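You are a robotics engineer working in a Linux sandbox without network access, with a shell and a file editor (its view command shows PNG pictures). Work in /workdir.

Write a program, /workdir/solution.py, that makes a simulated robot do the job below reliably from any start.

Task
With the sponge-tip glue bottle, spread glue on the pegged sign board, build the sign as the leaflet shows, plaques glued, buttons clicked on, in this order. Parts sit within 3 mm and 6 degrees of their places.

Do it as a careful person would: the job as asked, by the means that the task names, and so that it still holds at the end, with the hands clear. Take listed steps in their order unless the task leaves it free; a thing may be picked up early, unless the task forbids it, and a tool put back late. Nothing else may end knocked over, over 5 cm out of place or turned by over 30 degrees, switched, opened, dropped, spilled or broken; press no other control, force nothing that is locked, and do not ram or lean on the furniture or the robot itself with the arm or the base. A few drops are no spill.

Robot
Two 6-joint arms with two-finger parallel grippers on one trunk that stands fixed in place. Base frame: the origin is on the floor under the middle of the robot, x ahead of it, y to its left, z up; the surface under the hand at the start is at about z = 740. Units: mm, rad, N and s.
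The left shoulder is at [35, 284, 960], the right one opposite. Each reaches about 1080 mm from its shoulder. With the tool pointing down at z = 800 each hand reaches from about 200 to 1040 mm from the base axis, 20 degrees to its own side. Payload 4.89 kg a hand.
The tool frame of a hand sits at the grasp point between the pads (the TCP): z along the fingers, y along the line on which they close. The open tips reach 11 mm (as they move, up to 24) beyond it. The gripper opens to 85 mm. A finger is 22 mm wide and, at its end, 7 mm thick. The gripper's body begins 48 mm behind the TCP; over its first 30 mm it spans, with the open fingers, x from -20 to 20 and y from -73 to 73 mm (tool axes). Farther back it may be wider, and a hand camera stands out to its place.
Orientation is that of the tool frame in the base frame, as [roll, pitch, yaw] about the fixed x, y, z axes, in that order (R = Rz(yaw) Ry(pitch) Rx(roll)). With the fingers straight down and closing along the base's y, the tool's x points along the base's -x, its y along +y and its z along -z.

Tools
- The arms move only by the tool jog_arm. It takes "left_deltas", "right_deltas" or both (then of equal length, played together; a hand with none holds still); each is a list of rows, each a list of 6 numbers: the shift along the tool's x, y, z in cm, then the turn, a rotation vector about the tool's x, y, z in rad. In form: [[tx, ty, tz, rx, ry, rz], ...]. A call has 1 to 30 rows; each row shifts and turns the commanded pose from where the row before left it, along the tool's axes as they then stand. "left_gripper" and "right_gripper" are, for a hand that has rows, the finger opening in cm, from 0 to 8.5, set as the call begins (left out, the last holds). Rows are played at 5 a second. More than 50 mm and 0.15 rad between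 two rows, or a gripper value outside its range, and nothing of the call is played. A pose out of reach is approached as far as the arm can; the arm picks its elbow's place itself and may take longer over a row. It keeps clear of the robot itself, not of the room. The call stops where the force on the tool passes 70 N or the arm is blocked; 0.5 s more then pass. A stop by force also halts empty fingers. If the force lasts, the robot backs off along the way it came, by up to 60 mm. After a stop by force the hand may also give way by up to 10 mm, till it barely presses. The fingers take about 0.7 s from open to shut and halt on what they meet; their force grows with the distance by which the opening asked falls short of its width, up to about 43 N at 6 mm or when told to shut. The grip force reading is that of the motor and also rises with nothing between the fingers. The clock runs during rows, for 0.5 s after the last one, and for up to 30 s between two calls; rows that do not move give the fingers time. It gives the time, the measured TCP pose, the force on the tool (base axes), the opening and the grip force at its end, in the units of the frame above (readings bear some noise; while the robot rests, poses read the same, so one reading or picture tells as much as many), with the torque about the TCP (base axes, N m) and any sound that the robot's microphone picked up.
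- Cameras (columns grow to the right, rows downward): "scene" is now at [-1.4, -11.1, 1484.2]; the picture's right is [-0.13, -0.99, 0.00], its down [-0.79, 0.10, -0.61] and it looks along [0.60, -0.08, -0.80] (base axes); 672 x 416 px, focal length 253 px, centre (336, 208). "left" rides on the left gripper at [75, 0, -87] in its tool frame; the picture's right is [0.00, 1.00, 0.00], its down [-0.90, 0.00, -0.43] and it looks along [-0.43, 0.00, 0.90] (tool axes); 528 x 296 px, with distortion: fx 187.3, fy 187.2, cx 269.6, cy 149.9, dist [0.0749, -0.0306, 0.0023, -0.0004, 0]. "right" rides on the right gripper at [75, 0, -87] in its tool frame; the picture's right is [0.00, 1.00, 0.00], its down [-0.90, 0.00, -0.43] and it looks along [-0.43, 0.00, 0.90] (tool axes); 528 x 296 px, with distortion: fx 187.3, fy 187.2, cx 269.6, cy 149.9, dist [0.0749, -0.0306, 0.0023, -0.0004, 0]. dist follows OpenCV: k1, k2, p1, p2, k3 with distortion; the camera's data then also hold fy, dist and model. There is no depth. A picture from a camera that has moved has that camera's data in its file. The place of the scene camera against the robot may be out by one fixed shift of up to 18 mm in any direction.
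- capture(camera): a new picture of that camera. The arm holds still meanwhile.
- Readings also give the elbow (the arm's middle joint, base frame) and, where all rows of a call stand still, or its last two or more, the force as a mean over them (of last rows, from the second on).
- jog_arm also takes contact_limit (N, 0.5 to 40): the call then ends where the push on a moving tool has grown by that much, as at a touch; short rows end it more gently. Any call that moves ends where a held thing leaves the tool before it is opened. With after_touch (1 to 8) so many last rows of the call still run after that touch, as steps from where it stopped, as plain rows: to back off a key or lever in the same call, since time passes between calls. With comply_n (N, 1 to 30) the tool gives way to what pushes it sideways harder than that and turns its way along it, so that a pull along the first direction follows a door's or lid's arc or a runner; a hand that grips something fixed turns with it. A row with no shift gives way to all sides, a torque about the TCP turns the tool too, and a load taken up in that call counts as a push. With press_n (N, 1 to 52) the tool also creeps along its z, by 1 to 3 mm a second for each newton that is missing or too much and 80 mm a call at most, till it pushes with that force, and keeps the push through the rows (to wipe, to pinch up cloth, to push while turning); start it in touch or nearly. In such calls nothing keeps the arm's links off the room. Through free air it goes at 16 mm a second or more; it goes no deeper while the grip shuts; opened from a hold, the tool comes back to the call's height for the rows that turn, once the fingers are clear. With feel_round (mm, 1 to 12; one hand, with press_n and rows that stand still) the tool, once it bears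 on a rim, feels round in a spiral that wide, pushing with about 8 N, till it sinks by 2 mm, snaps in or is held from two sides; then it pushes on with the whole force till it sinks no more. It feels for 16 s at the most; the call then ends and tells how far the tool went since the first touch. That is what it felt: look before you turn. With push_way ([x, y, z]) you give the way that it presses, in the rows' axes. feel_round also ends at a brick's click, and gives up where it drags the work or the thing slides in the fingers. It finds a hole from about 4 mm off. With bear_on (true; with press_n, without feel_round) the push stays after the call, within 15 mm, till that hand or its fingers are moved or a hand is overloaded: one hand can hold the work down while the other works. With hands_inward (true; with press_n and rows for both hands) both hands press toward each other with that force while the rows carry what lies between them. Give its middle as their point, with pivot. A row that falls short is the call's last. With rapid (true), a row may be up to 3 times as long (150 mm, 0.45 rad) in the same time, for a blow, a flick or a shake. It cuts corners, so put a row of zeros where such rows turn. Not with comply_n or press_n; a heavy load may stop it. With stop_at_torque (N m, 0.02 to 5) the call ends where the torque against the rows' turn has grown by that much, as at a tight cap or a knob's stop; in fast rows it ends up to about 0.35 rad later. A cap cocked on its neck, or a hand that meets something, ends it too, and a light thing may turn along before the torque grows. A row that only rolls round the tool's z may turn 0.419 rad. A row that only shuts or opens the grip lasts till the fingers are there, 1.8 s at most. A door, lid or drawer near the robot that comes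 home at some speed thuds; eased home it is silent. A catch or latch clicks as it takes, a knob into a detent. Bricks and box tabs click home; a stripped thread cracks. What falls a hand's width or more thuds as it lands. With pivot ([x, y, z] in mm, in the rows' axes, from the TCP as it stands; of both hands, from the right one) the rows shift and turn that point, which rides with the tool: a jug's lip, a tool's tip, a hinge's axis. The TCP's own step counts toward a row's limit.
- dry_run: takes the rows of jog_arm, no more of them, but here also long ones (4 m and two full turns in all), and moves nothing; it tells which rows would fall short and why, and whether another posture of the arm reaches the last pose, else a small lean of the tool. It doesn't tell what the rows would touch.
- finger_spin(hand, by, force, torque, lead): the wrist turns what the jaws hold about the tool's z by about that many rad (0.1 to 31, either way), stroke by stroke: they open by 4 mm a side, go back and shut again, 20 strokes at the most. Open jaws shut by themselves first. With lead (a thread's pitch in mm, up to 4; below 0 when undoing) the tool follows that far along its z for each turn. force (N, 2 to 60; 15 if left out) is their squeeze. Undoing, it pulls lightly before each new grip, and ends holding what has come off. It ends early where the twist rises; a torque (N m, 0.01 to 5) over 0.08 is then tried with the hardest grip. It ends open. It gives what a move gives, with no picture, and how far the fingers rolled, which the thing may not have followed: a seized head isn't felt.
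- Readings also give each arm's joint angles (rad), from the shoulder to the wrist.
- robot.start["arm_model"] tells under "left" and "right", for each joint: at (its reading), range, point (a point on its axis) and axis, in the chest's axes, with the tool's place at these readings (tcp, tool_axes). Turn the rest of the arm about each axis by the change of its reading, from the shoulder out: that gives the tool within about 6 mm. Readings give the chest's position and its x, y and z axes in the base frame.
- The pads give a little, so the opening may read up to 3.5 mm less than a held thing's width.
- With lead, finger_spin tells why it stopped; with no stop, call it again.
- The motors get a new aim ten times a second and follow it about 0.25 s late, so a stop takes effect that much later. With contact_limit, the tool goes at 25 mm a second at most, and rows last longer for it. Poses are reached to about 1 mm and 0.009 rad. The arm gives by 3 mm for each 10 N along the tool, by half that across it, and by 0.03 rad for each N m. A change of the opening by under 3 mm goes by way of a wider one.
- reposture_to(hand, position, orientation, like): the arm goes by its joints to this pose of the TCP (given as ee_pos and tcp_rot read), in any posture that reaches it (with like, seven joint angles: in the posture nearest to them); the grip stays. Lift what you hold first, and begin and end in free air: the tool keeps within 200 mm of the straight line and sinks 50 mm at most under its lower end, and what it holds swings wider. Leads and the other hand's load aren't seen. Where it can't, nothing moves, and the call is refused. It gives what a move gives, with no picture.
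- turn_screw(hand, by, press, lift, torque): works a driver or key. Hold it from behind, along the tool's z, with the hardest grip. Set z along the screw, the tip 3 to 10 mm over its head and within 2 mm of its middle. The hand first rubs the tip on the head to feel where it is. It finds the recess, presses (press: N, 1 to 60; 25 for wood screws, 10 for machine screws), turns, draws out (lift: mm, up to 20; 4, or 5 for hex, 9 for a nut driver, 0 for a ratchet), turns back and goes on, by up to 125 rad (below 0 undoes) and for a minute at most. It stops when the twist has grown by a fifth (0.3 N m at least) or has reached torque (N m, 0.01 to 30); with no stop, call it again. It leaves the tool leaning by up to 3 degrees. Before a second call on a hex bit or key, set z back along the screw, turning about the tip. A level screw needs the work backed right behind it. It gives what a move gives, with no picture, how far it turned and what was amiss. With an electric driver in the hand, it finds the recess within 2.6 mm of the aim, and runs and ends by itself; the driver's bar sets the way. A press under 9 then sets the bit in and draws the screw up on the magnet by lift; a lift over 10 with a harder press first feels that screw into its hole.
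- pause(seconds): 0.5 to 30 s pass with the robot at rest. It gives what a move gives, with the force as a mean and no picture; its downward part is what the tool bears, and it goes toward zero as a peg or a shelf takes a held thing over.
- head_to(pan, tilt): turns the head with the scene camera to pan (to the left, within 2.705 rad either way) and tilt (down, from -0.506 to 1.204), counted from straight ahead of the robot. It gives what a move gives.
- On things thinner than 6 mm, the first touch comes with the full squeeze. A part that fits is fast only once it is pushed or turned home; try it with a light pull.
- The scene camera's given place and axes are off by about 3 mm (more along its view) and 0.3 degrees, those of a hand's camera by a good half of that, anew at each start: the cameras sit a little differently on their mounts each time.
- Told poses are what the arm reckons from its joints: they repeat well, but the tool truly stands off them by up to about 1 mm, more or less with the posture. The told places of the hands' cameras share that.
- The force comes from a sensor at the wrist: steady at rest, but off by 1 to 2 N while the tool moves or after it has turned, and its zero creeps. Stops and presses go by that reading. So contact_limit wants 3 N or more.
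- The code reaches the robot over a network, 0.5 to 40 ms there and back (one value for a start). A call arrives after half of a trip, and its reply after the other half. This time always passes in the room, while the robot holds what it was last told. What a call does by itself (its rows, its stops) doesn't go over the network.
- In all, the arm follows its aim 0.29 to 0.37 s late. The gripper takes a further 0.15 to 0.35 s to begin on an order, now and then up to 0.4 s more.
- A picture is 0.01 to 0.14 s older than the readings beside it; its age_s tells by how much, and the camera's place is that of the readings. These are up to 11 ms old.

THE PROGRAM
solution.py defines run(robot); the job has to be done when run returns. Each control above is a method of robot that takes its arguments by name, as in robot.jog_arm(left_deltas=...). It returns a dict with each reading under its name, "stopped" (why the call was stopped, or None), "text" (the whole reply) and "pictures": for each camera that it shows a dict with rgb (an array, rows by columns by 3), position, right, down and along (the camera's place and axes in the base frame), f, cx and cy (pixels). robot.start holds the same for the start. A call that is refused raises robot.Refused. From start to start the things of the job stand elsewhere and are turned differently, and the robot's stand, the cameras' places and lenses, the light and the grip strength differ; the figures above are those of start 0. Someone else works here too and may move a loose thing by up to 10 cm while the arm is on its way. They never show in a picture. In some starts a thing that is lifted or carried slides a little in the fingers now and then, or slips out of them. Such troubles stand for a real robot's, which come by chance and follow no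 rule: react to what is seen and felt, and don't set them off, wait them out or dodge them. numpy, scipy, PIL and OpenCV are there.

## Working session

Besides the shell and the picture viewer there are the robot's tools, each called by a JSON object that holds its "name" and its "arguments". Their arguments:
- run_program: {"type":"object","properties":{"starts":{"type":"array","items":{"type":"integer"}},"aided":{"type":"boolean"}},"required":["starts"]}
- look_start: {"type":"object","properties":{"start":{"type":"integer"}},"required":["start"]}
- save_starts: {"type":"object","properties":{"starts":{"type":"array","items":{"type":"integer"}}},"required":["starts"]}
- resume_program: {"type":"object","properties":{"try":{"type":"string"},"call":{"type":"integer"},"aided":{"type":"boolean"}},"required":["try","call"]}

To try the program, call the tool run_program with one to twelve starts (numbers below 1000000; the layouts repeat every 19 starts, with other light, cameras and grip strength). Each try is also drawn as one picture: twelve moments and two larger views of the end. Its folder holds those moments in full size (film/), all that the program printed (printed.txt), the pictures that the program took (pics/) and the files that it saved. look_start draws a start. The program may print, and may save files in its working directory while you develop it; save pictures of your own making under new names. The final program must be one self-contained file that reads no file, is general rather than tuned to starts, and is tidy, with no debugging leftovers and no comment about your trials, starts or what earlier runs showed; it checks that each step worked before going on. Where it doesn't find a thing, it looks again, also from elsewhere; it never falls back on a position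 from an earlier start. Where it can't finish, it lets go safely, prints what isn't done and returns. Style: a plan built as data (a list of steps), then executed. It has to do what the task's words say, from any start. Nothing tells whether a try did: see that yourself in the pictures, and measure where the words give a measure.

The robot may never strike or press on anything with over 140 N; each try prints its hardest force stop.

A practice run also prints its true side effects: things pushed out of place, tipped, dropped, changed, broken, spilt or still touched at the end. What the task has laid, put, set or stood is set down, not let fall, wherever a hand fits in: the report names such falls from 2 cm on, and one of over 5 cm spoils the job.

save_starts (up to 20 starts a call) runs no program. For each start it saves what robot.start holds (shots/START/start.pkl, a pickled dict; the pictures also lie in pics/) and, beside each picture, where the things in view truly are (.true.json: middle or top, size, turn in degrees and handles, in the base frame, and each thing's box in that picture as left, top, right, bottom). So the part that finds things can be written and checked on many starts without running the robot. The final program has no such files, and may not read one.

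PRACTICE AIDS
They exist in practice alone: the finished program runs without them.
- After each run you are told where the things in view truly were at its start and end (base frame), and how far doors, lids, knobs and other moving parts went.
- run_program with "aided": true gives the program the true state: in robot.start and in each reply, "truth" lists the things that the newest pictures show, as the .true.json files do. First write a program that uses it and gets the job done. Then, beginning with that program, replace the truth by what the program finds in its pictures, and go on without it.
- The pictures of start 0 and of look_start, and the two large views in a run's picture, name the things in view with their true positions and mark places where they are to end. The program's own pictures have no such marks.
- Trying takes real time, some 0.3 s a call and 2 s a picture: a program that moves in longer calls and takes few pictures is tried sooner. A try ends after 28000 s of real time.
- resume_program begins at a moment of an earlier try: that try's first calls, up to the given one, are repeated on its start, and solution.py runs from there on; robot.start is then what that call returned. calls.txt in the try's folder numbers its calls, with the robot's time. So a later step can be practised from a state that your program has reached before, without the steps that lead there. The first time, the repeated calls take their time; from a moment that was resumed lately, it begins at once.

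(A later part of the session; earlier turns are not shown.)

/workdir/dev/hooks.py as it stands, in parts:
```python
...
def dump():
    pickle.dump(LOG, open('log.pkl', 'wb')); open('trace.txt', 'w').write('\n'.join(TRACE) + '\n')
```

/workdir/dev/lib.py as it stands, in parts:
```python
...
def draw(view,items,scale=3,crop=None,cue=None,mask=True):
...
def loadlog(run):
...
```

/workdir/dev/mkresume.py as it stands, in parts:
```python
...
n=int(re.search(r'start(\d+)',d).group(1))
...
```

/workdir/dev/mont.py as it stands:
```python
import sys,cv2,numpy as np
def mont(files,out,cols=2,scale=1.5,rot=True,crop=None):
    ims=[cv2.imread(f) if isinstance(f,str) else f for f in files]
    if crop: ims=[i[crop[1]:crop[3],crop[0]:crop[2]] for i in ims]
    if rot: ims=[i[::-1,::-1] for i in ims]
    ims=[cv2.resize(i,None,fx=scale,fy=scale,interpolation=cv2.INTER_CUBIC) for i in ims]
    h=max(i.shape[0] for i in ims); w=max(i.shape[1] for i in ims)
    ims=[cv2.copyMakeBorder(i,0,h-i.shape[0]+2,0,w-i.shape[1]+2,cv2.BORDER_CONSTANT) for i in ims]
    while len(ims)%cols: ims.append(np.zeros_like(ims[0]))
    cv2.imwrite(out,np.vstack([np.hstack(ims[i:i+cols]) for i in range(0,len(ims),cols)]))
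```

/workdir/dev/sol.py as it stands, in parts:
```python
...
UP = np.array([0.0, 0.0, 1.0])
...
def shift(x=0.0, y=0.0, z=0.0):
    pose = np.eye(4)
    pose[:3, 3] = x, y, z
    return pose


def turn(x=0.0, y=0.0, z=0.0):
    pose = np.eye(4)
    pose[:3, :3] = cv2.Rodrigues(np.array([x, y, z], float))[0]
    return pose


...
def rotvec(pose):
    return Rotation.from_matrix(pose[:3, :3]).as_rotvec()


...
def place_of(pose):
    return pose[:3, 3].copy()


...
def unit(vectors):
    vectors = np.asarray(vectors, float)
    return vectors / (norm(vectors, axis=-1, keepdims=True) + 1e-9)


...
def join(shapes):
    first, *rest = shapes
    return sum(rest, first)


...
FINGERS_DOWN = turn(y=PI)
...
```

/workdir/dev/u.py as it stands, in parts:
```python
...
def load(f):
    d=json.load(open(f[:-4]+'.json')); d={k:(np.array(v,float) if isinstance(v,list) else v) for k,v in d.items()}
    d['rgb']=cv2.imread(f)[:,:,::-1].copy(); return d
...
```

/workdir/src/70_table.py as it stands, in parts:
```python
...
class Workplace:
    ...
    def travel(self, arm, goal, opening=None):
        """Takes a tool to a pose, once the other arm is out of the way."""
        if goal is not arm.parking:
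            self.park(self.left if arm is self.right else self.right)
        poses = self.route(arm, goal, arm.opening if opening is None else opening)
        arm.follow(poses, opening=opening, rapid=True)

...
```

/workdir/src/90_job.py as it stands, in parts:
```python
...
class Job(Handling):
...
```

```bash
cd /workdir && for s in 8 13; do echo == $s; cat runs/015_start$s/trace.txt | cut -c1-330 | grep -B14 -A8 -m1 SETBACK;  grep -E 'SETBACK|TRUTH' runs/015_start$s/trace.txt | cut -c1-300; done; cat dev/lib.py
```

```text
== 8
   . 151.50 r 1 {} None at [451.  -80.6 843.7] err [-0.2  0.1 -0.1 -0.   0.   0. ] F [0.4, -0.3, -1.1] w 32.30  
   . 153.40 r 8 {'contact_limit': 3} None at [451.  -80.5 830.5] err [ 0.   0.1  8.8 -0.   0.   0. ] F [0.0, 0.0, 0.7] w 32.30 stopped in row 7 (right hand): TOUCH 
   . 158.10 r 20 {'press_n': 7.5} None at [447.3  12.3 830.6] err [ 0.36 -1.11  0.1  -2.84 -4.09  1.5 ] F [0.0, -2.7, 6.8] w 32.30  
   . 159.30 r 3 {} None at [446.6  12.6 859.7] err [-0.7   0.3  -2.9   1.63  9.   -0.88] F [-0.7, 0.4, -1.1] w 32.30  
 glue 36 -21.00 0.67
   . 160.80 r 4 {'rapid': True} None at [451.3 -80.9 861.8] err [ 0.53  0.23 -0.38 -4.27 -3.87  0.02] F [-0.1, 0.1, -1.1] w 32.30  
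 load glue bottle 37 [0.61 0.52] change [ 0.08  0.13 -0.05 -1.26  0.69  0.17] loose [-1.66  0.23  3.25 -4.66 16.99  0.77]
 board 37 0.76 0.82 [ 0.21  0.01 -0.74]
   . 163.90 r 2 {} None at [451.4 -81.6 854.6] err [ 0.37 -0.57  0.46 -3.38  6.38  1.89] F [0.0, -0.2, -1.3] w 32.30   settle x2
   . 164.70 r 1 {} None at [451.3 -81.3 844.6] err [-0.1  0.3  0.   0.   0.  -0. ] F [-0.1, -1.0, -0.8] w 32.30  
   . 166.70 r 8 {'contact_limit': 3} None at [451.3 -81.6 830.7] err [ 0.   -0.3   8.1   0.04 -0.99 -0.12] F [-0.3, 0.6, 0.0] w 32.30 stopped in row 7 (right hand): TOUCH 
   . 171.30 r 20 {'press_n': 9} None at [449.3  11.6 830.6] err [ 1.99 -0.72 -0.1  -3.83 -4.14  1.51] F [0.3, -0.7, 6.3] w 32.30  
   . 172.60 r 3 {} None at [447.9  12.3 858.9] err [-1.4  0.7 -3.7 -0.  -0.  -2. ] F [-0.4, -0.2, -1.2] w 32.30  
 glue 38 -21.00 0.71
SETBACK the sponge leaves too little glue view 38 [0.52 0.77 0.76] ['run', 'run', 'execute', 'execute', 'spread_glue']
   . 176.70 r 9 {'rapid': True} None at [ 660.7 -256.8  863.5] err [-1.07 -1.22 -2.29  4.54  5.11 -0.77] F [6.1, 1.3, -3.3] w 32.30  
 load glue bottle 39 [0.66 0.76] change [-0.78 -0.88  1.14 -5.53  3.91  0.75] loose [-0.78 -0.88  1.14 -5.53  3.91  0.75]
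   . 178.70 r 6 {} None at [ 660.9 -254.6  862.2] err [ 0.16 -0.04  0.38  2.18  0.04  2.14] F [5.9, 1.6, -2.6] w 32.30   settle x1
   . 182.40 r 16 {'contact_limit': 4} None at [ 661.1 -253.8  822.7] err [ 0.2  0.8  7.5  0.   0.  -0. ] F [0.0, 0.3, 0.1] w 32.30 stopped in row 16 (right hand): TOUCH 
   . 183.80 r 1 {} 57.30 at [ 661.  -253.8  822.7] err [-0.1  0.   0.   0.   0.  -0. ] F [0.2, -0.2, -0.8] w 57.20  
   . 185.10 r 3 {} None at [ 661.1 -254.1  857.5] err [ 0.1 -0.3 -0.2  0.   0.  -0. ] F [0.6, -1.6, -1.5] w 57.20  
   . 186.30 r 3 {} None at [ 661.3 -253.9  879.8] err [ 0.2  0.2 -0.2  0.   0.  -0. ] F [0.5, -0.7, -1.0] w 57.20  
   . 188.20 r 6 {'rapid': True} 85.00 at [454.7 -83.6 892. ] err [ 0.32  0.86 -0.56 -3.31 -2.94 -2.83] F [-1.6, -0.8, -0.5] w 85.10  
SETBACK the sponge leaves too little glue view 38 [0.52 0.77 0.76] ['run', 'run', 'execute', 'execute', 'spread_glue']
TRUTH surprise 40 sponge-tip glue bottle [ 725. -253.  756.] 90.00 90
SETBACK no hand can get at the glue bottle view 47 [0.73 0.18 0.21] ['execute', 'spread_glue', 'take', 'choose']
SETBACK no hand can get at the glue bottle view 57 [0.98 0.89 0.76] ['execute', 'spread_glue', 'take', 'choose']
SETBACK no hand can get at the glue bottle view 67 [0.79 0.95 0.15] ['execute', 'spread_glue', 'take', 'choose']
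SETBACK no hand can get at the glue bottle view 75 [0.84 0.75 0.13] ['execute', 'spread_glue', 'take', 'choose']
== 13
   . 244.20 l 16 {'rapid': True} None at [516.9  26.8 808.6] err [-1.22 -0.38 -1.14  0.09 -1.59 -1.76] F [-7.3, 1.9, 5.2] w 58.00  
 load plaque 51 [0.79 0.79] change [ 0.1   0.39  0.47  1.51 -2.76 -2.22] loose [-0.08  0.38  0.72  5.57 -6.99 -2.08]
 board 51 0.71 0.56 [-0.3   0.2   0.79]
   . 246.20 l 6 {} None at [517.5  27.2 799.1] err [ 0.07 -0.08  0.36  6.34 -1.74  0.66] F [-6.9, 1.3, 5.5] w 58.00   settle x1
   . 249.00 l 10 {'contact_limit': 8} None at [517.5  27.7 776.4] err [-0.   0.5  2.  -0.  -0.   0. ] F [0.4, 0.0, -1.3] w 58.00 stopped in row 10 (left hand): TOUCH 
   . 250.80 l 6 {'press_n': 15} None at [517.6  27.1 774.1] err [ 0.1  -0.6  -2.3  -2.   -0.11 -0.  ] F [-5.4, 3.2, 15.7] w 58.00  
   . 252.50 l 1 {} 64.00 at [517.6  27.1 774.1] err [0.   0.   0.   2.   0.11 0.  ] F [-0.1, -0.5, -0.3] w 64.40  
   . 253.70 l 3 {} None at [517.2  27.2 802.8] err [-0.4  0.1 -6.3 -0.  -0.   0. ] F [0.0, -0.9, -0.6] w 64.40  
   . 254.70 l 2 {} None at [517.4  27.3 808.8] err [-0.2  0.2 -0.3 -0.  -0.   0. ] F [-0.3, -0.7, -0.3] w 64.40  
 choose left [518.62  13.28 757.4 ] merit 4.25 hold [ 0.    0.   26.23] w 42 tilt 0.00 room 12.12
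   . 255.80 l 2 {'rapid': True} 42 at [518.5  13.4 821.1] err [-0.12  0.12 -0.52  0.09 -1.59 -0.54] F [-0.7, 0.4, -0.9] w 42.40  
   . 257.60 l 6 {} None at [518.8  13.6 814.1] err [ 0.18  0.32  0.48  1.63  6.69 -1.53] F [-0.1, 0.1, -0.4] w 42.40   settle x1
   . 260.90 l 12 {'contact_limit': 6} None at [519.1  13.5 784.5] err [ 0.3  -0.1   3.4  -2.   -0.11  0.  ] F [-0.1, -0.1, 1.1] w 42.40 stopped in row 12 (left hand): TOUCH 
   . 263.40 l 6 {'press_n': 22.5} None at [519.8  13.7 784.2] err [ 0.7  0.2 -0.3  0.   0.   0. ] F [-3.3, 2.7, 21.4] w 43.20  
SETBACK stopped in row 2 (left hand): the held thing left the tool; the commanded pose is now the measured one view 51 [0.79 0.7  0.71] ['tamp', 'rise', 'follow', '_play2', 'play']
   . 264.30 l 3 {} None at [519.6  13.9 786.1] err [ -0.2   0.2 -33.1   0.    0.    0. ] F [-0.7, -0.4, 0.4] w 41.20 stopped in row 2 (left hand): the held thing left the tool 
   . 266.10 l 6 {} None at [520.   13.7 880.3] err [ 0.4 -0.2  0.3  0.   0.   0. ] F [0.0, 0.0, -0.2] w 41.20  
   . 268.40 l 8 {'rapid': True} 85.00 at [605.9  97.5 892.7] err [ 0.28 -0.33  0.14  1.02  5.13  5.35] F [5.4, -1.5, -4.3] w 85.20  
   . 270.50 l 7 {'rapid': True} 85.00 at [376.1 339.  891.7] err [ 0.48  1.17 -0.86  1.79 -0.16 -4.95] F [4.9, -1.8, -4.7] w 85.20  
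   . 272.20 l 5 {'rapid': True} 85.00 at [595.8 327.7 892. ] err [ 0.18 -0.13 -0.56 -3.44 -0.74  1.83] F [4.0, -1.3, -4.3] w 85.20  
   . 274.60 l 8 {'rapid': True} None at [ 479.3  365.2 1290.4] err [-0.7   0.1   0.3  -3.59 -2.   -1.6 ] F [3.5, -0.8, -2.5] w 85.20  
   . 277.10 r 9 {'rapid': True} 85.00 at [406.  -42.4 892.4] err [ 0.38 -0.23 -0.16 -1.79  0.16 -0.86] F [-1.2, 0.4, -0.8] w 85.20  
   . 278.80 r 5 {'rapid': True} 85.00 at [ 374.5 -282.3  892.8] err [-1.12 -0.13  0.24  2.75 -1.92 -2.95] F [-1.1, 1.0, -1.9] w 85.20  
SETBACK stopped in row 2 (left hand): the held thing left the tool; the commanded pose is now the measured one view 51 [0.79 0.7  0.71] ['tamp', 'rise', 'follow', '_play2', 'play']
SETBACK stopped in row 3 (left hand): the held thing left the tool; the commanded pose is now the measured one view 59 [0.85 0.98 0.6 ] ['tamp', 'rise', 'follow', '_play2', 'play']
SETBACK stopped in row 3 (left hand): the held thing left the tool; the commanded pose is now the measured one view 69 [0.72 0.92 0.71] ['tamp', 'rise', 'follow', '_play2', 'play']
SETBACK stopped in row 3 (left hand): the held thing left the tool; the commanded pose is now the measured one view 79 [0.99 0.95 0.38] ['tamp', 'rise', 'follow', '_play2', 'play']
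SETBACK stopped in row 3 (left hand): the held thing left the tool; the commanded pose is now the measured one view 87 [0.92 0.87 0.98] ['tamp', 'rise', 'follow', '_play2', 'play']
import glob,sys,pickle,json,time
sys.path.insert(0,'/workdir/dev')
_src=''.join(open(f).read() for f in sorted(glob.glob('/workdir/src/[0-9]*.py')))
import os
open(f'/tmp/sol{os.getpid()}','w').write(_src); os.system(f'cp /tmp/sol{os.getpid()} /workdir/dev/.s{os.getpid()}; mv /workdir/dev/.s{os.getpid()} /workdir/dev/sol.py')
from sol import *
import sol
from mont import mont
np.set_printoptions(precision=2,suppress=True,linewidth=170)
def mkview(c,mount=np.eye(4)):
    T=shift(*c['p']); T[:3,:3]=c['R']; return View(c,mount,T,c['w'])
def truth(s): return json.load(open(f'/workdir/shots/{s%19}/pics/000_scene.true.json'))['things']
def draw(view,items,scale=3,crop=None,cue=None,mask=True):
    im=np.clip(view.image[:,:,::-1]*185,0,255) if cue is None else np.dstack([np.clip(view.cue(cue),0,1)*255]*3)
    im=np.ascontiguousarray(im.astype(np.uint8))
    if mask: im[view.clear<.5,0]=np.maximum(im[view.clear<.5,0],90)
    im=cv2.resize(im,None,fx=scale,fy=scale,interpolation=cv2.INTER_CUBIC); allp=[]
    for shape,pose in items:
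        e,b=shape.seen_from(apply(inv(pose),place_of(view.camera)))
        px=(view.project(apply(pose,e['at']))+.5)*scale-.5; allp.append(px)
        for p,bb in zip(np.rint(px).astype(int),b):
            if 0<=p[0]<im.shape[1] and 0<=p[1]<im.shape[0]: im[p[1]:p[1]+1+(scale>4),p[0]:p[0]+1+(scale>4)]=(255,255,0) if bb else (255,0,255)
    if crop:
        c=np.vstack(allp[:1]).mean(0); im=cv2.getRectSubPix(im,crop,tuple(map(float,np.clip(np.rint(c),0,[im.shape[1]-1,im.shape[0]-1]))))
    return im
from u import load
def fileview(f,w=85,mount=np.eye(4)):
    c=load(f); v=View(c); C=shift(*CAMERA_IN_TOOL); C[:3,:3]=np.array([[0,1,0],[-.903,0,-.4297],[-.4297,0,.903]]).T
    return View(c,mount,v.told@inv(C),w)
from scipy.optimize import least_squares
def fitdims(make,q0,obs,names,sp=(5,5,5,.05,.05,.05),iters=4,reach=(3,2,1.5,1.5),qs=3.):
    """obs: list of (views,pose); shape params fitted with frozen sample counts"""
    q=np.array(q0,float); counts=[]; orig=sol.spaced; state={'i':None}
    def sp_(a,b,s):
        a,b=np.asarray(a,float),np.asarray(b,float)
        if state['i'] is None: n=max(1,round(norm(b-a)/s)); counts.append(n)
        else: n=counts[state['i']]; state['i']+=1
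        return a+np.outer((np.arange(n)+.5)/n,b-a),norm(b-a)/n
    sol.spaced=sp_; make(q)
    def mk(q): state['i']=0; return make(q)
    poses=[p for _,p in obs]; n=len(q)
    for it in range(iters):
        sh=mk(q); J=np.array([(mk(q+.01*e).edges['at']-sh.edges['at'])/.01 for e in np.eye(n)])
        from scipy.spatial import cKDTree
        tree=cKDTree(np.c_[sh.edges['at'],sh.edges['along']]); S=[]
        for k,(vs,_) in enumerate(obs):
            for v in vs:
                s=Sighting(v,sh,poses[k],None)
                if len(s.edges)>3: s.match(inv(v.camera)@poses[k],reach[min(it,len(reach)-1)]); S.append((s,k,tree.query(np.c_[s.edges['at'],s.edges['along']])[1],s.edges['at'].copy(),inv(v.camera)))
        def res(z):
            o=[];P=[nudged(p,z[n+6*k:n+6*k+6]*[1,1,1,.01,.01,.01]) for k,p in enumerate(poses)]
            for s,k,i,b,C in S:
                s.edges['at']=b+np.tensordot(z[:n],J[:,i],1); o.append(s.misses(C@P[k])*np.sqrt(s.weights))
            return np.r_[np.concatenate(o),(q+z[:n]-q0)/qs*.2,np.concatenate([offset(o_[1],p)/sp*.2 for o_,p in zip(obs,P)])]
        z=least_squares(res,np.zeros(n+6*len(obs)),loss='soft_l1',f_scale=.25,max_nfev=15).x
        r=res(z); q=q+z[:n]; poses=[nudged(p,z[n+6*k:n+6*k+6]*[1,1,1,.01,.01,.01]) for k,p in enumerate(poses)]
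    sh=mk(q); sol.spaced=orig
    print(' '.join(f'{a}={b:.2f}' for a,b in zip(names.split(),q)),'med %.2f'%np.median(np.abs(r[r!=0])))
    return q,sh,poses
def loadlog(run):
    d=glob.glob(f'/workdir/runs/{run}')[0]; L=pickle.load(open(d+'/log.pkl','rb')); V=[]; M={}
    for k,c in L:
        if k=='view' and not np.allclose(c['mount'],np.eye(4)): M[c['hand']]=c['mount']
    class Lazy(list):
        def __getitem__(s,i):
            if isinstance(i,slice): return [s[j] for j in range(*i.indices(len(s)))]
            c=list.__getitem__(s,i)
            if isinstance(c,dict):
                v=View(dict(c,rgb=cv2.imdecode(c['rgb'],1)),M.get(c['hand'],np.eye(4)),c['tool'],c['w']); v.c=c; v.index=i; s[i]=c=v
            return c
    return Lazy([c for k,c in L if k=='view']),[e for e in L if e[0]!='view']
```

```bash
cd /workdir && for s in 0 3 4 5 6 8 9 13 17; do echo == $s $(grep '^ glue' runs/015_start$s/trace.txt | awk '{printf "%s:%d:%s ", $2,$3,$4}'); done
cat > /tmp/a.py <<'E'
import sys; sys.path.insert(0,'/workdir/dev')
from lib import *
ims=[]
for s,idx in ((5,(33,35,39)),(8,(34,38)),(3,(29,))):
    V,L=loadlog(f'015_start{s}')
    for i in idx: ims.append(draw(V[i],[],scale=2,mask=False)[:, 150:900])
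mont(ims,'v/a.png',2,1)
E
rm -f v/a.png; python3 /tmp/a.py
```

```text
== 0 25:115:1.00 27:73:1.00 29:21:1.00 31:-21:1.00 33:-73:1.00 35:-115:1.00
== 3 25:115:0.24 27:115:0.24 29:115:0.38 43:115:0.86 45:73:1.00 47:21:0.14 49:21:0.33 51:21:0.33 67:21:0.33 69:21:0.33 71:21:1.00 73:-21:0.19 75:-21:0.29 77:-21:0.29 92:-21:0.29 94:-21:0.29 96:-21:1.00 98:-73:0.67 100:-73:0.71 102:-73:0.76
== 4 26:115:0.14 28:115:1.00 30:73:0.05 32:73:0.95 34:21:0.62 36:21:0.95 38:-21:1.00 40:-73:0.19 42:-73:1.00 44:-115:0.29 46:-115:0.90
== 5 25:115:0.48 27:115:0.48 29:115:1.00 31:73:0.05 33:73:1.00 35:21:0.05 37:21:0.05 39:21:0.24 53:21:0.90 55:-21:0.05 57:-21:0.33 59:-21:0.95 61:-73:0.95 63:-115:1.00
== 6 25:115:1.00 27:73:1.00 29:21:1.00 31:-21:1.00 33:-73:1.00 35:-115:1.00
== 8 26:115:1.00 28:73:0.52 30:73:0.81 32:21:1.00 34:-21:0.52 36:-21:0.67 38:-21:0.71
== 9 26:115:0.00 28:115:0.00 30:115:0.00 44:115:0.00 46:115:0.14 48:115:1.00 50:73:0.14 52:73:0.14 54:73:0.76 81:73:0.86 83:21:0.90 85:-21:0.14 87:-21:1.00 89:-73:0.38 91:-73:0.38 93:-73:0.67 107:-73:0.95 109:-115:1.00
== 13 26:115:0.14 28:115:0.14 30:115:1.00 32:73:1.00 34:21:0.86 36:-21:1.00 38:-73:0.29 40:-73:0.95 42:-115:0.10 44:-115:1.00
== 17 26:115:0.90 28:73:1.00 30:21:0.24 32:21:0.33 34:21:0.90 36:-21:0.00 38:-21:0.33 40:-21:0.76 54:-21:1.00 56:-73:0.95 58:-115:0.05 60:-115:0.10 62:-115:0.95
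```

View /workdir/v/a.png

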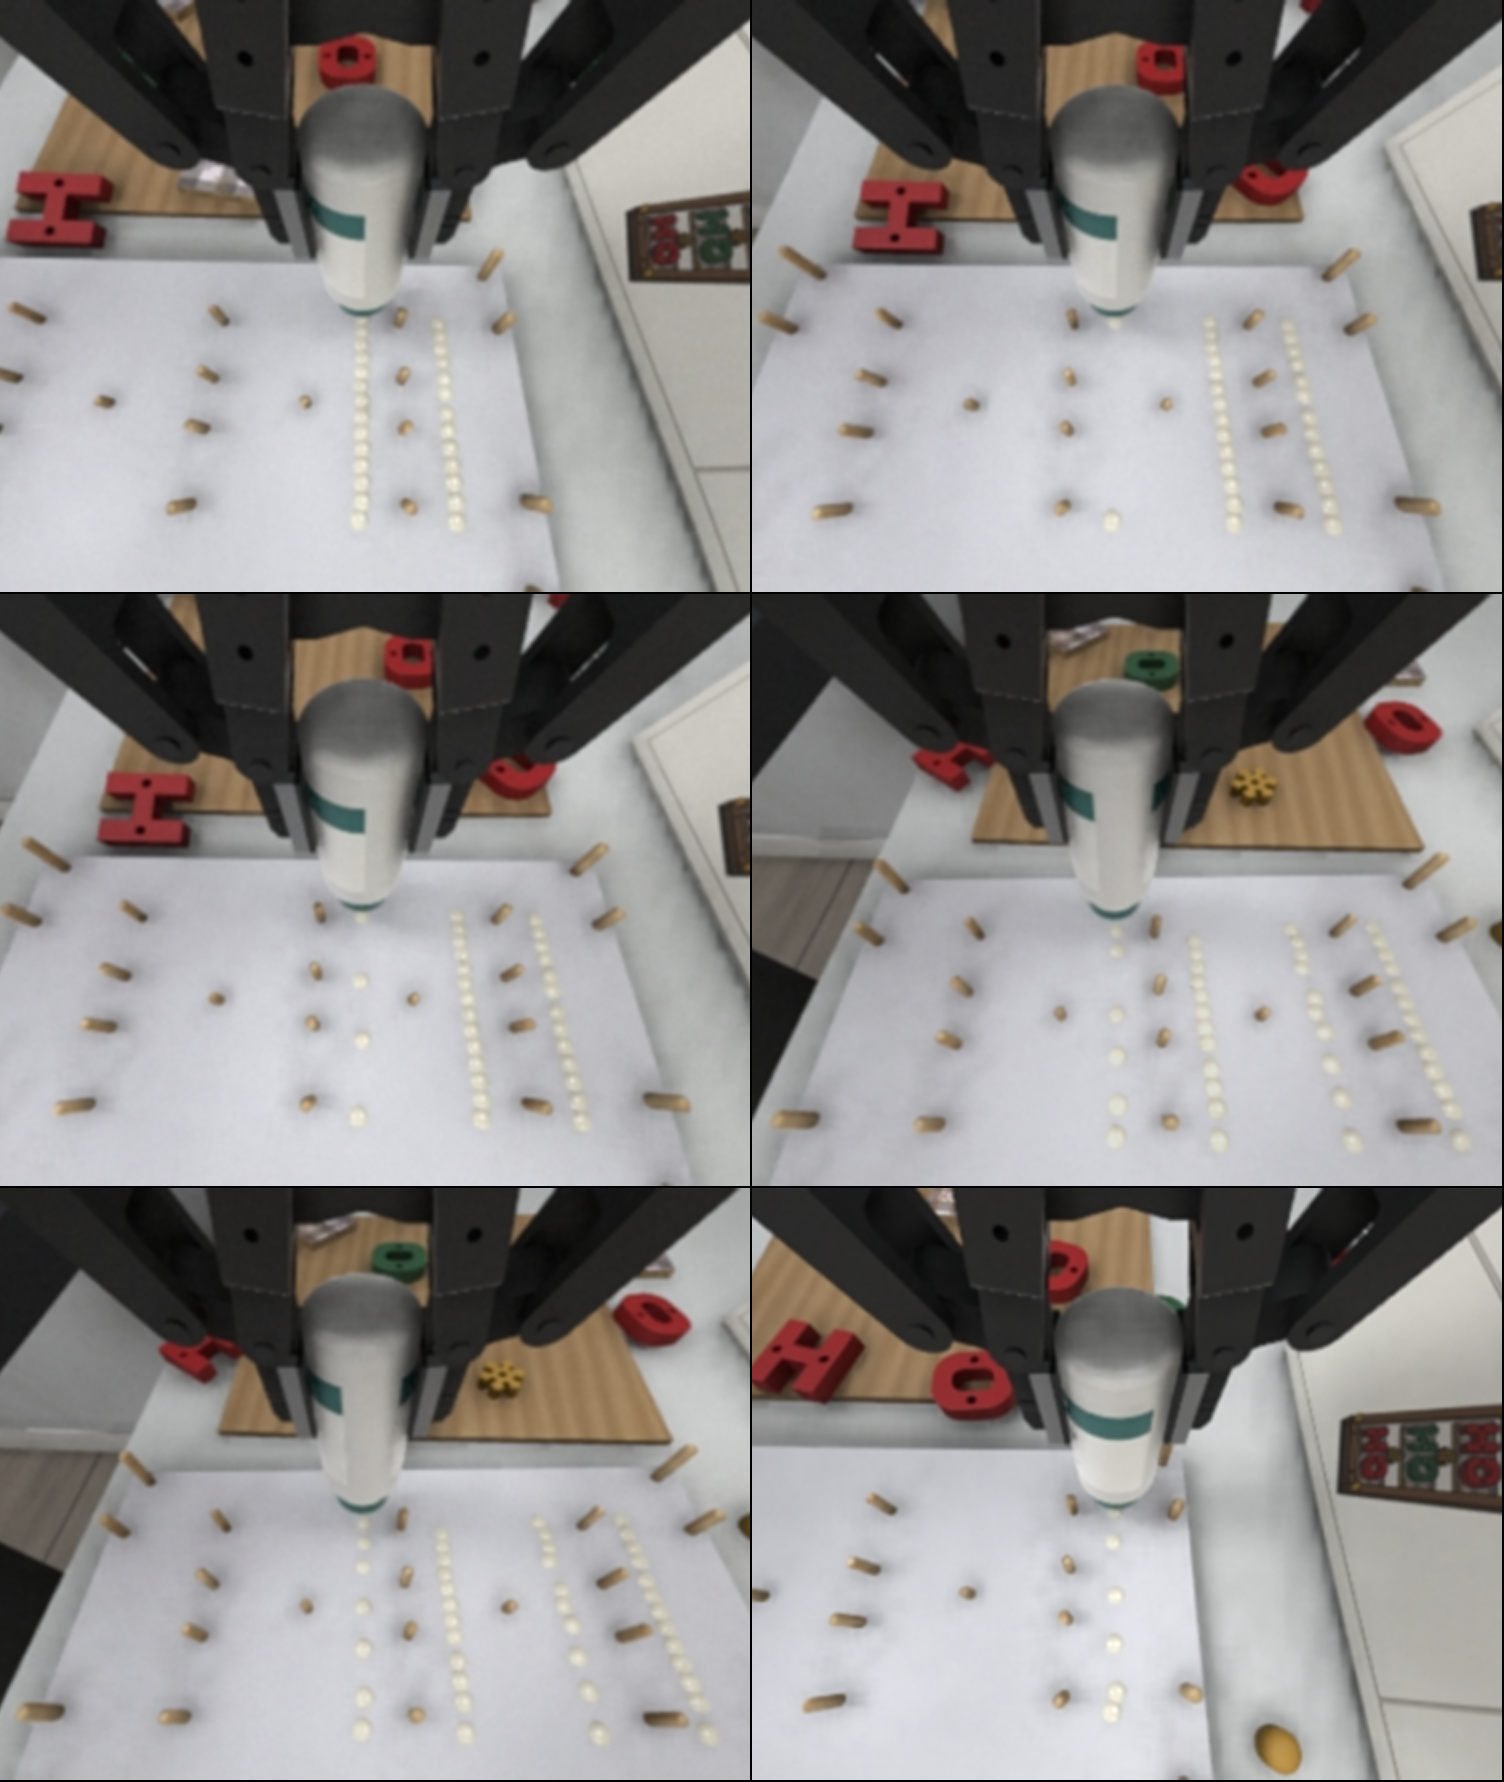

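```bash
cd /workdir && for s in 0 5 9 4; do echo == $s; grep -B3 '^ glue' runs/015_start$s/trace.txt | grep -v '^--' | grep -v ' {} None' | sed -e 's/None at//; s/stopped in.*//; s/err \[[^]]*\]//' | paste - - - | sed -e "s/{'contact_limit': 3}//" -e "s/'press_n'://" -e 's/  */ /g' | cut -c1-200 | head -16; done
```

```text
== 0
 . 87.90 r 8 [706.2 -97.4 825.7] F [-0.4, 0.7, 0.9] w 32.40 	 . 92.60 r 20 { 6} [705.7 -5.5 825.4] F [-0.2, -1.1, 5.6] w 32.40 	 glue 25 115.00 1.00
 . 101.40 r 8 [663. -97.8 825.5] F [0.4, 0.2, 1.1] w 32.40 	 . 106.10 r 20 { 6} [663.4 -4.4 825.2] F [-0.5, -1.7, 5.7] w 32.40 	 glue 27 73.00 1.00
 . 113.70 r 8 [612.3 -98. 825.8] F [0.1, 0.0, 0.6] w 32.40 	 . 118.40 r 20 { 6} [611.9 -5. 825.4] F [-0.3, -2.1, 4.9] w 32.40 	 glue 29 21.00 1.00
 . 126.10 r 8 [569.9 -97.4 825.4] F [0.3, 0.3, 0.2] w 32.40 	 . 130.80 r 20 { 6} [570.6 -5.1 825.6] F [-0.9, -2.6, 7.4] w 32.40 	 glue 31 -21.00 1.00
 . 138.50 r 8 [517.4 -97.9 825.6] F [0.2, -0.2, -0.1] w 32.40 	 . 143.20 r 20 { 6} [518.5 -4.9 825.6] F [0.5, -1.9, 4.8] w 32.40 	 glue 33 -73.00 1.00
 . 150.80 r 8 [475.5 -98. 825.7] F [0.6, -0.1, 1.4] w 32.40 	 . 155.50 r 20 { 6} [476.2 -5.5 825.4] F [0.2, -1.2, 5.3] w 32.40 	 glue 35 -115.00 1.00
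== 5
 . 86.30 r 8 [656.5 -87.3 829.1] F [0.5, -0.1, 0.4] w 32.90 	 . 91.00 r 20 { 6} [656.4 5. 828.9] F [-0.4, -2.1, 4.7] w 32.90 	 glue 25 115.00 0.48
 . 98.40 r 8 [656.6 -86.6 829.1] F [-0.2, -0.6, 1.1] w 32.90 	 . 103.00 r 20 { 7.5} [657. 5.8 828.9] F [-0.8, -2.3, 7.0] w 32.90 	 glue 27 115.00 0.48
 . 110.50 r 8 [655.9 -87. 828.7] F [-0.4, -0.3, -0.2] w 32.90 	 . 115.10 r 20 { 9} [656.3 4.9 828.8] F [0.5, -2.5, 7.9] w 32.90 	 glue 29 115.00 1.00
 . 123.60 r 8 [614.2 -88.2 828.9] F [-0.3, 0.1, 1.2] w 32.90 	 . 128.20 r 20 { 6} [614.6 4.7 828.9] F [-0.5, -1.4, 4.4] w 32.90 	 glue 31 73.00 0.05
 . 135.70 r 8 [614. -87.6 828.7] F [-0.6, -0.1, -0.4] w 32.90 	 . 140.30 r 20 { 7.5} [613.9 4.1 828.9] F [0.1, -2.6, 7.0] w 32.90 	 glue 33 73.00 1.00
 . 148.80 r 8 [561.3 -88. 828.7] F [0.2, 0.5, 0.3] w 32.90 	 . 153.40 r 20 { 6} [562.5 4.8 828.7] F [-0.1, -1.2, 6.3] w 32.90 	 glue 35 21.00 0.05
 . 160.90 r 8 [561.2 -87.6 828.8] F [0.0, 0.1, 0.7] w 32.90 	 . 165.50 r 20 { 7.5} [562. 4.5 828.8] F [-0.8, -2.4, 7.1] w 32.90 	 glue 37 21.00 0.05
 . 173.10 r 8 [561.7 -87.2 828.8] F [0.0, 0.3, 0.9] w 32.90 	 . 177.70 r 20 { 9} [561.9 5.5 828.8] F [0.3, -2.3, 8.9] w 32.90 	 glue 39 21.00 0.24
 . 244.70 r 8 [561.7 -87.1 828.4] F [0.3, 0.2, 0.4] w 32.90 	 . 249.30 r 20 { 6} [561.7 6. 828.3] F [-0.5, -1.8, 6.7] w 32.90 	 glue 53 21.00 0.90
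 . 256.80 r 8 [520.3 -87.3 828.3] F [0.1, -0.2, 0.5] w 32.90 	 . 261.40 r 20 { 6} [520.2 5.5 828.4] F [0.5, -3.1, 7.6] w 32.90 	 glue 55 -21.00 0.05
 . 269.80 r 8 [519.7 -87.3 828.3] F [-0.4, 0.5, 0.8] w 32.90 	 . 274.50 r 20 { 7.5} [520.8 5.1 828.3] F [-0.1, -2.2, 7.7] w 32.90 	 glue 57 -21.00 0.33
 . 281.90 r 8 [520.4 -87.3 828.5] F [-0.3, 0.3, 0.5] w 32.90 	 . 286.60 r 20 { 9} [520.2 5.7 828. ] F [0.4, -2.7, 8.7] w 32.90 	 glue 59 -21.00 0.95
 . 294.00 r 8 [468. -87.6 828.2] F [0.1, 0.6, -0.4] w 32.90 	 . 298.60 r 20 { 6} [467.7 5.2 828.3] F [-0.4, -2.3, 6.8] w 32.90 	 glue 61 -73.00 0.95
 . 306.00 r 8 [427. -87.6 828.3] F [0.4, -0.4, 0.2] w 32.90 	 . 310.60 r 20 { 6} [426.9 4.8 828.2] F [0.3, -1.9, 5.5] w 32.90 	 glue 63 -115.00 1.00
== 9
 . 89.40 l 8 [555.3 55.8 828.3] F [0.3, 0.2, 0.6] w 32.40 	 . 94.00 l 20 { 6} [556. -36.2 828.3] F [0.5, 2.3, 5.9] w 32.40 	 glue 26 115.00 0.00
 . 103.80 l 8 [555.1 55.6 828.4] F [-0.4, -0.1, 0.5] w 32.40 	 . 108.50 l 20 { 7.5} [556.6 -37.1 828.2] F [-1.2, 2.3, 8.6] w 32.40 	 glue 28 115.00 0.00
 . 116.00 l 8 [556.1 56.1 828.4] F [0.6, -0.3, 0.2] w 32.40 	 . 120.70 l 20 { 9} [557.1 -36.3 828.3] F [0.1, 2.6, 7.9] w 32.40 	 glue 30 115.00 0.00
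 . 189.90 l 8 [555.2 56.4 826.8] F [0.0, -0.4, 0.9] w 32.40 	 . 194.60 l 20 { 6} [556. -36.2 826.7] F [-0.1, 2.4, 6.8] w 32.40 	 glue 44 115.00 0.00
 . 202.10 l 8 [555.5 56.2 826.7] F [0.0, -0.4, 0.9] w 32.40 	 . 206.80 l 20 { 7.5} [555.9 -35.8 826.7] F [-0.4, 2.4, 8.5] w 32.40 	 glue 46 115.00 0.14
 . 214.40 l 8 [555.5 56.7 826.7] F [-0.3, -0.4, 0.0] w 32.40 	 . 219.00 l 20 { 9} [557. -35.8 826.6] F [-0.2, 2.7, 8.7] w 32.40 	 glue 48 115.00 1.00
 . 226.70 l 8 [514. 56.3 826.8] F [0.1, 0.2, 0.8] w 32.40 	 . 231.30 l 20 { 6} [514.8 -36.3 826.6] F [-0.1, 2.0, 5.6] w 32.40 	 glue 50 73.00 0.14
 . 238.80 l 8 [514. 56.1 826.8] F [0.0, 0.0, 0.4] w 32.40 	 . 243.50 l 20 { 7.5} [514.5 -36. 826.7] F [0.2, 2.2, 7.4] w 32.40 	 glue 52 73.00 0.14
 . 251.10 l 8 [513.9 56.2 826.9] F [0.0, 0.2, 0.9] w 32.40 	 . 255.80 l 20 { 9} [514.7 -35.9 826.7] F [-0.1, 3.5, 9.4] w 32.40 	 glue 54 73.00 0.76
 . 374.60 l 8 [514.3 55.9 827. ] F [0.1, -0.3, 0.6] w 32.40 	 . 379.20 l 20 { 6} [514.6 -36. 827. ] F [-0.2, 1.7, 5.7] w 32.40 	 glue 81 73.00 0.86
 . 386.70 l 8 [462.1 56.6 826.9] F [0.0, -0.3, 0.3] w 32.40 	 . 391.40 l 20 { 6} [463.1 -36.3 827. ] F [0.2, 2.3, 6.1] w 32.40 	 glue 83 21.00 0.90
 . 400.00 l 8 [419.5 56.9 827. ] F [0.4, -0.4, 0.6] w 32.40 	 . 404.70 l 20 { 6} [421.1 -36.3 826.9] F [0.0, 1.6, 4.2] w 32.40 	 glue 85 -21.00 0.14
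 . 413.20 l 8 [419.6 56.8 827. ] F [0.5, -0.4, 0.5] w 32.40 	 . 417.90 l 20 { 7.5} [420.4 -35.9 826.8] F [1.1, 2.4, 6.0] w 32.40 	 glue 87 -21.00 1.00
 . 425.50 l 8 [367.4 56.1 827. ] F [0.4, -0.5, 0.6] w 32.40 	 . 430.10 l 20 { 6} [367.9 -37.3 827.1] F [0.1, 1.6, 4.4] w 32.40 	 glue 89 -73.00 0.38
 . 437.60 l 8 [367.1 56.2 827.1] F [-0.3, 0.4, 1.2] w 32.40 	 . 442.30 l 20 { 7.5} [368.5 -36.9 827.1] F [0.2, 2.1, 6.3] w 32.40 	 glue 91 -73.00 0.38
 . 449.80 l 8 [367.4 55.7 827.1] F [0.0, 0.0, 1.4] w 32.40 	 . 454.50 l 20 { 9} [368. -36.6 827. ] F [0.3, 2.8, 8.9] w 32.40 	 glue 93 -73.00 0.67
== 4
 . 91.50 r 8 [533.9 -38.2 825.5] F [-0.3, 0.1, 1.3] w 32.80 	 . 96.20 r 20 { 6} [538.3 54.6 825.3] F [-0.9, -2.0, 7.1] w 32.80 	 glue 26 115.00 0.14
 . 103.90 r 8 [534. -37.8 825.5] F [0.5, 0.2, -0.1] w 32.80 	 . 108.50 r 20 { 7.5} [538.9 54.1 825.2] F [0.3, -3.2, 5.9] w 32.80 	 glue 28 115.00 1.00
 . 117.20 r 8 [491.6 -35.4 825.6] F [0.3, -0.2, 0.4] w 32.80 	 . 121.80 r 20 { 6} [496.3 57. 825.5] F [0.0, -2.5, 6.8] w 32.80 	 glue 30 73.00 0.05
 . 129.40 r 8 [492.2 -36.2 825.5] F [-0.2, -0.2, 0.1] w 32.80 	 . 134.10 r 20 { 7.5} [497. 56.6 825.2] F [0.1, -3.0, 6.3] w 32.80 	 glue 32 73.00 0.95
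 . 141.80 r 8 [439.9 -33.2 825.7] F [0.1, -1.0, -0.3] w 32.80 	 . 146.40 r 20 { 6} [444.8 59.4 825.6] F [-1.0, -3.3, 5.5] w 32.80 	 glue 34 21.00 0.62
 . 158.20 r 8 [439.9 -32.6 825.5] F [0.1, 0.0, 0.8] w 32.80 	 . 162.90 r 20 { 7.5} [443.8 59.3 825.4] F [-0.1, -2.7, 6.5] w 32.80 	 glue 36 21.00 0.95
 . 170.50 r 8 [398.4 -31.4 825.5] F [-0.4, -0.5, 0.7] w 32.80 	 . 175.20 r 20 { 6} [402.1 61.2 825.4] F [0.0, -3.0, 5.3] w 32.80 	 glue 38 -21.00 1.00
 . 182.80 r 8 [346.3 -28.8 825.7] F [0.4, -0.1, 0.9] w 32.80 	 . 187.50 r 20 { 6} [350.7 63.7 825.5] F [0.1, -2.1, 4.9] w 32.80 	 glue 40 -73.00 0.19
 . 195.10 r 8 [346.6 -29. 825.4] F [0.3, -0.4, -0.2] w 32.80 	 . 199.70 r 20 { 7.5} [350.8 63.4 825.5] F [-0.5, -3.2, 7.0] w 32.80 	 glue 42 -73.00 1.00
 . 207.40 r 8 [304.1 -26.7 825.4] F [-0.2, 0.2, 0.1] w 32.80 	 . 212.00 r 20 { 6} [308.4 66. 825.5] F [-0.3, -2.1, 5.3] w 32.80 	 glue 44 -115.00 0.29
 . 219.70 r 8 [304.6 -26.5 825.8] F [0.1, 0.2, 0.7] w 32.80 	 . 224.30 r 20 { 7.5} [308.9 65.7 825.5] F [0.2, -2.4, 7.7] w 32.80 	 glue 46 -115.00 0.90
```

```bash
cd /workdir && cat dev/ed.py dev/mkresume.py build.sh; cat > /tmp/a.py <<'E'
import sys; sys.path.insert(0,'/workdir/dev')
from lib import *
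for s in range(19):
    T={}
    for f in glob.glob(f'shots/{s}/pics/*.true.json'):
        for t in json.load(open(f))['things']: T[t['name'],tuple(t['centre'])]=t
    o=[]
    for t in T.values():
        c=np.array(t['centre']); n=t['name']
        if 'glue' in n or 'stand' in n or 'cup' in n or 'pegged' in n or ((min(norm(c[:2]-(60,420)),norm(c[:2]-(60,-420)))<310 or c[1]>390 or c[0]<260) and 'board' not in n): o.append(f"{n.split()[-1]}{[int(x) for x in c]}y{t.get('yaw',0):.0f}"+(f"t{t['tilt']:.0f}" if t.get('tilt') else ''))
    print(s,' '.join(sorted(o)).replace(', ',','))
E
python3 /tmp/a.py
```

```text
def sub(f,a,b,n=1):
    import glob
    f=glob.glob(f'/workdir/src/{f}*')[0]; s=open(f).read(); assert s.count(a)>=1,('missing',a); assert n!=1 or s.count(a)==1,('many',a); open(f,'w').write(s.replace(a,b))
def cut(f,a,b,new):
    """replace from start of a up to (not including) b"""
    import glob
    f=glob.glob(f'/workdir/src/{f}*')[0]; s=open(f).read(); i=s.index(a); j=s.index(b,i+len(a)) if b else len(s); open(f,'w').write(s[:i]+new+s[j:])
"""mkresume.py RUN 'step text' : writes dev/resume.py, prints the call to resume at"""
import sys,glob,pickle,base64,re,numpy as np
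d=glob.glob(f'/workdir/runs/{sys.argv[1]}*')[0]; text=sys.argv[2]
L=pickle.load(open(d+'/log.pkl','rb')); T=open(d+'/trace.txt').read().split('\n')
i=[n for n,l in enumerate(T) if l.startswith('STEP') and text in l][0]
t=float([l for l in T[:i] if l.startswith('   .')][-1].split()[1])
calls=[l.split() for l in open(d+'/calls.txt')]
call=max(int(c[0]) for c in calls if c[0].isdigit() and float(c[1])<=t+.01 and c[3]!='capture')
S={'mounts':{}}
for k,e in L:
    if k=='view':
        if not np.allclose(e['mount'],np.eye(4)): S['mounts'][e['hand']]=e['mount']
    elif k in('survey','seat','step'):
        S.update(e)
        if k=='step' and text in e['text']: break
        if '009' in d and k=='seat' and len(e['mounted'])==sum(l.startswith(' seat') for l in T[:i]): break
n=int(re.search(r'start(\d+)',d).group(1))
S['arm_model']=pickle.load(open(f'/workdir/shots/{n%19}/start.pkl','rb'))['arm_model']; S['text']=T[i][5:]
open('/workdir/dev/resume.py','w').write(f'''
import base64
STATE=pickle.loads(base64.b64decode({base64.b64encode(pickle.dumps(S))!r}))
_init=Job.__init__
def _init2(j,robot):
    robot.start['arm_model']=STATE['arm_model']; _init(j,robot); K={{k.name:k for k in LOOSE_KINDS}}
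    j.board,j.middle,j.mats=STATE['board'],STATE['middle'],STATE['mats']; j.leaflet=Thing(LEAFLET,STATE['leaflet']); j.surveys=1
    j.loose=[Thing(K[n],p) for n,p in STATE['loose']]; j.mounted=[Thing(K[n],p) for n,p in STATE['mounted']]
    for p in j.mounted: j.sign+=p.kind.shape.placed(p.pose)
    for a in j.arms: a.mount=STATE['mounts'][a.hand]; a.wall=j.middle[1]+600
Job.__init__=_init2
_plan=make_plan
def make_plan():
    p=_plan(); return p[[s.text for s in p].index(STATE['text']):]
''')
print(d.split('/')[-1],'call',call,S['text'],len(S['mounted']),len(S['loose']))
#!/bin/bash
# build.sh [extra dev files]
cd /workdir; cat src/[0-9]*.py "$@" > solution.py; python3 -m pyflakes solution.py 2>/dev/null; python3 -c "import solution"
0 board[591,-40,761]y-90 bottle[547,-107,770]y0t90
1 board[606,-33,761]y-88 bottle[613,-201,795]y12 plaque[609,393,749]y-79t4
2 board[478,-30,761]y-89 bottle[317,-243,789]y-127 plaque[351,356,750]y140
3 board[491,-40,761]y-90 bottle[675,-207,789]y156
4 board[422,15,761]y-93 bottle[253,-174,789]y-99 plaque[321,329,750]y-1 plaque[360,430,749]y-12t7 plaque[545,447,747]y-172t5
5 board[541,-40,761]y-90 bottle[479,-189,795]y123
6 board[491,-40,761]y-90 bottle[706,-198,778]y-153t50 letter[293,246,746]y45 plaque[426,439,744]y34 plaque[669,392,744]y-28
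7 board[541,-40,761]y-90 bottle[639,-488,789]y56
8 board[469,-32,761]y-87 bottle[659,-254,795]y101 plaque[510,396,748]y19t5
9 board[441,10,761]y-90 bottle[266,-185,789]y-146 letter[259,332,746]y-13 letter[570,442,749]y-172t7 plaque[323,448,748]y-28t4 plaque[443,439,749]y103t4
10 board[591,-40,761]y-90 bottle[418,-156,789]y161 plaque[501,394,748]y-93t4
11 board[634,-52,761]y-92 bottle[453,-171,795]y-178
12 board[496,-50,761]y-88 bottle[675,-208,789]y-64 letter[311,334,746]y2
13 board[425,8,761]y-87 bottle[459,-208,795]y104 letter[264,386,746]y-165 letter[281,207,750]y160t8 plaque[353,345,750]y-90 plaque[548,406,750]y-102
14 board[441,24,761]y-86 bottle[266,-193,789]y80 plaque[314,376,750]y142 plaque[474,422,750]y159
15 board[441,10,761]y-90 bottle[571,-242,795]y53 letter[266,286,746]y105 letter[271,202,749]y-124t6 plaque[292,394,750]y-117t6 rail[247,-218,750]y-88
16 board[691,60,761]y-90 bottle[600,-395,789]y-76 plaque[597,403,750]y-89 plaque[691,403,750]y-93 plaque[848,482,748]y-28t8
17 board[385,-45,761]y-90 bottle[288,-182,795]y140 letter[260,199,752]y-103 letter[322,374,751]y179t13 plaque[232,351,748]y75t6 rail[314,-305,756]y0
18 board[491,-40,761]y-90 bottle[340,-235,795]y-144 snowflake[325,-310,749]y-128t18
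```

```bash
cd /workdir && cat > dev/x3.py <<'E'

def run(robot):
    import pickle
    job = Job(robot); out = []
    def dry(arm, poses):
        steps = [inv(a) @ b for a, b in zip([arm.pose] + poses, poses)]
        r = robot.dry_run(**{arm.hand + '_deltas': [[*map(float, place_of(s) / 10), *map(float, rotvec(s))] for s in steps]})
        return {k: v for k, v in r.items() if k != 'pictures'}
    for arm in (job.right, job.left):
        job.travel(arm, shift(480, 100, 930) @ turn(z=0.6 if arm is job.right else 0) @ FINGERS_DOWN)
        for x, y in itertools.product((170, 200, 230, 260, 290, 320, 380, 450), (0, 150, 250, 330, 390, 450, 510)):
            for yaw in (0, 1.57, -1.57):
              for tilt in ((0, .3) if arm is job.right else (0, .3, .6)):
                rad = unit(np.array([x, y, 0]) - arm.base * (1, 1, 0))
                goal = shift(x, y, 765) @ turn(*(np.cross(UP, rad) * tilt * arm.side)) @ turn(z=yaw) @ FINGERS_DOWN
                r = dry(arm, [shift(z=70) @ goal, goal])
                out.append((arm.hand, x, y, yaw, tilt, goal, r))
    pickle.dump(out, open('dry.pkl', 'wb'))
E
./build.sh dev/x3.py
```

```text
(no output)
```

{"name": "run_program", "arguments": {"starts": [17], "aided": true}}

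```text
start 17: the program ran to its end; ended at 13 s after 844 calls; force stops 0; side effects: none; picture: runs/016_start17/film.png
truly, at the start (base frame, mm): sponge-tip glue bottle middle [288.0, -182.0, 795.0], turned 140.0 degrees; pegged sign board middle [385.0, -45.0, 761.0], turned -90.0 degrees; gingham plaque middle [526.0, 361.0, 750.0], turned -58.0 degrees; drilled red h letter middle [322.0, 374.0, 751.0], turned 179.0 degrees; drilled red o letter middle [512.0, 197.0, 752.0], turned -172.0 degrees; gingham plaque middle [345.0, 287.0, 750.0], turned 1.0 degrees; drilled green h letter middle [313.0, 111.0, 752.0], turned 118.0 degrees; drilled green o letter middle [260.0, 199.0, 752.0], turned -103.0 degrees; gingham plaque middle [232.0, 351.0, 748.0], turned 75.0 degrees; drilled red h letter middle [491.0, 83.0, 752.0], turned -99.0 degrees; drilled red o letter middle [407.0, 90.0, 752.0], turned 124.0 degrees; long frame rail middle [396.0, -355.0, 756.0], turned -90.0 degrees; short frame rail middle [314.0, -305.0, 756.0], turned 0.0 degrees; gold snowflake middle [531.0, -154.0, 749.0], turned 5.0 degrees; long frame rail middle [421.0, -406.0, 756.0], turned 97.0 degrees; short frame rail middle [539.0, -323.0, 756.0], turned 1.0 degrees
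truly, at the end (base frame, mm): sponge-tip glue bottle middle [288.0, -182.0, 795.0], turned 140.0 degrees; pegged sign board middle [385.0, -45.0, 761.0], turned -90.0 degrees; gingham plaque middle [526.0, 361.0, 750.0], turned -58.0 degrees; drilled red h letter middle [322.0, 374.0, 751.0], turned 179.0 degrees; drilled red o letter middle [512.0, 197.0, 752.0], turned -172.0 degrees; gingham plaque middle [345.0, 287.0, 750.0], turned 1.0 degrees; drilled green h letter middle [313.0, 111.0, 752.0], turned 118.0 degrees; drilled green o letter middle [260.0, 199.0, 752.0], turned -103.0 degrees; gingham plaque middle [232.0, 351.0, 748.0], turned 75.0 degrees; drilled red h letter middle [491.0, 83.0, 752.0], turned -99.0 degrees; drilled red o letter middle [407.0, 90.0, 752.0], turned 124.0 degrees; long frame rail middle [396.0, -355.0, 756.0], turned -90.0 degrees; short frame rail middle [314.0, -305.0, 756.0], turned 0.0 degrees; gold snowflake middle [531.0, -154.0, 749.0], turned 5.0 degrees; long frame rail middle [421.0, -406.0, 756.0], turned 97.0 degrees; short frame rail middle [539.0, -323.0, 756.0], turned 1.0 degrees
```

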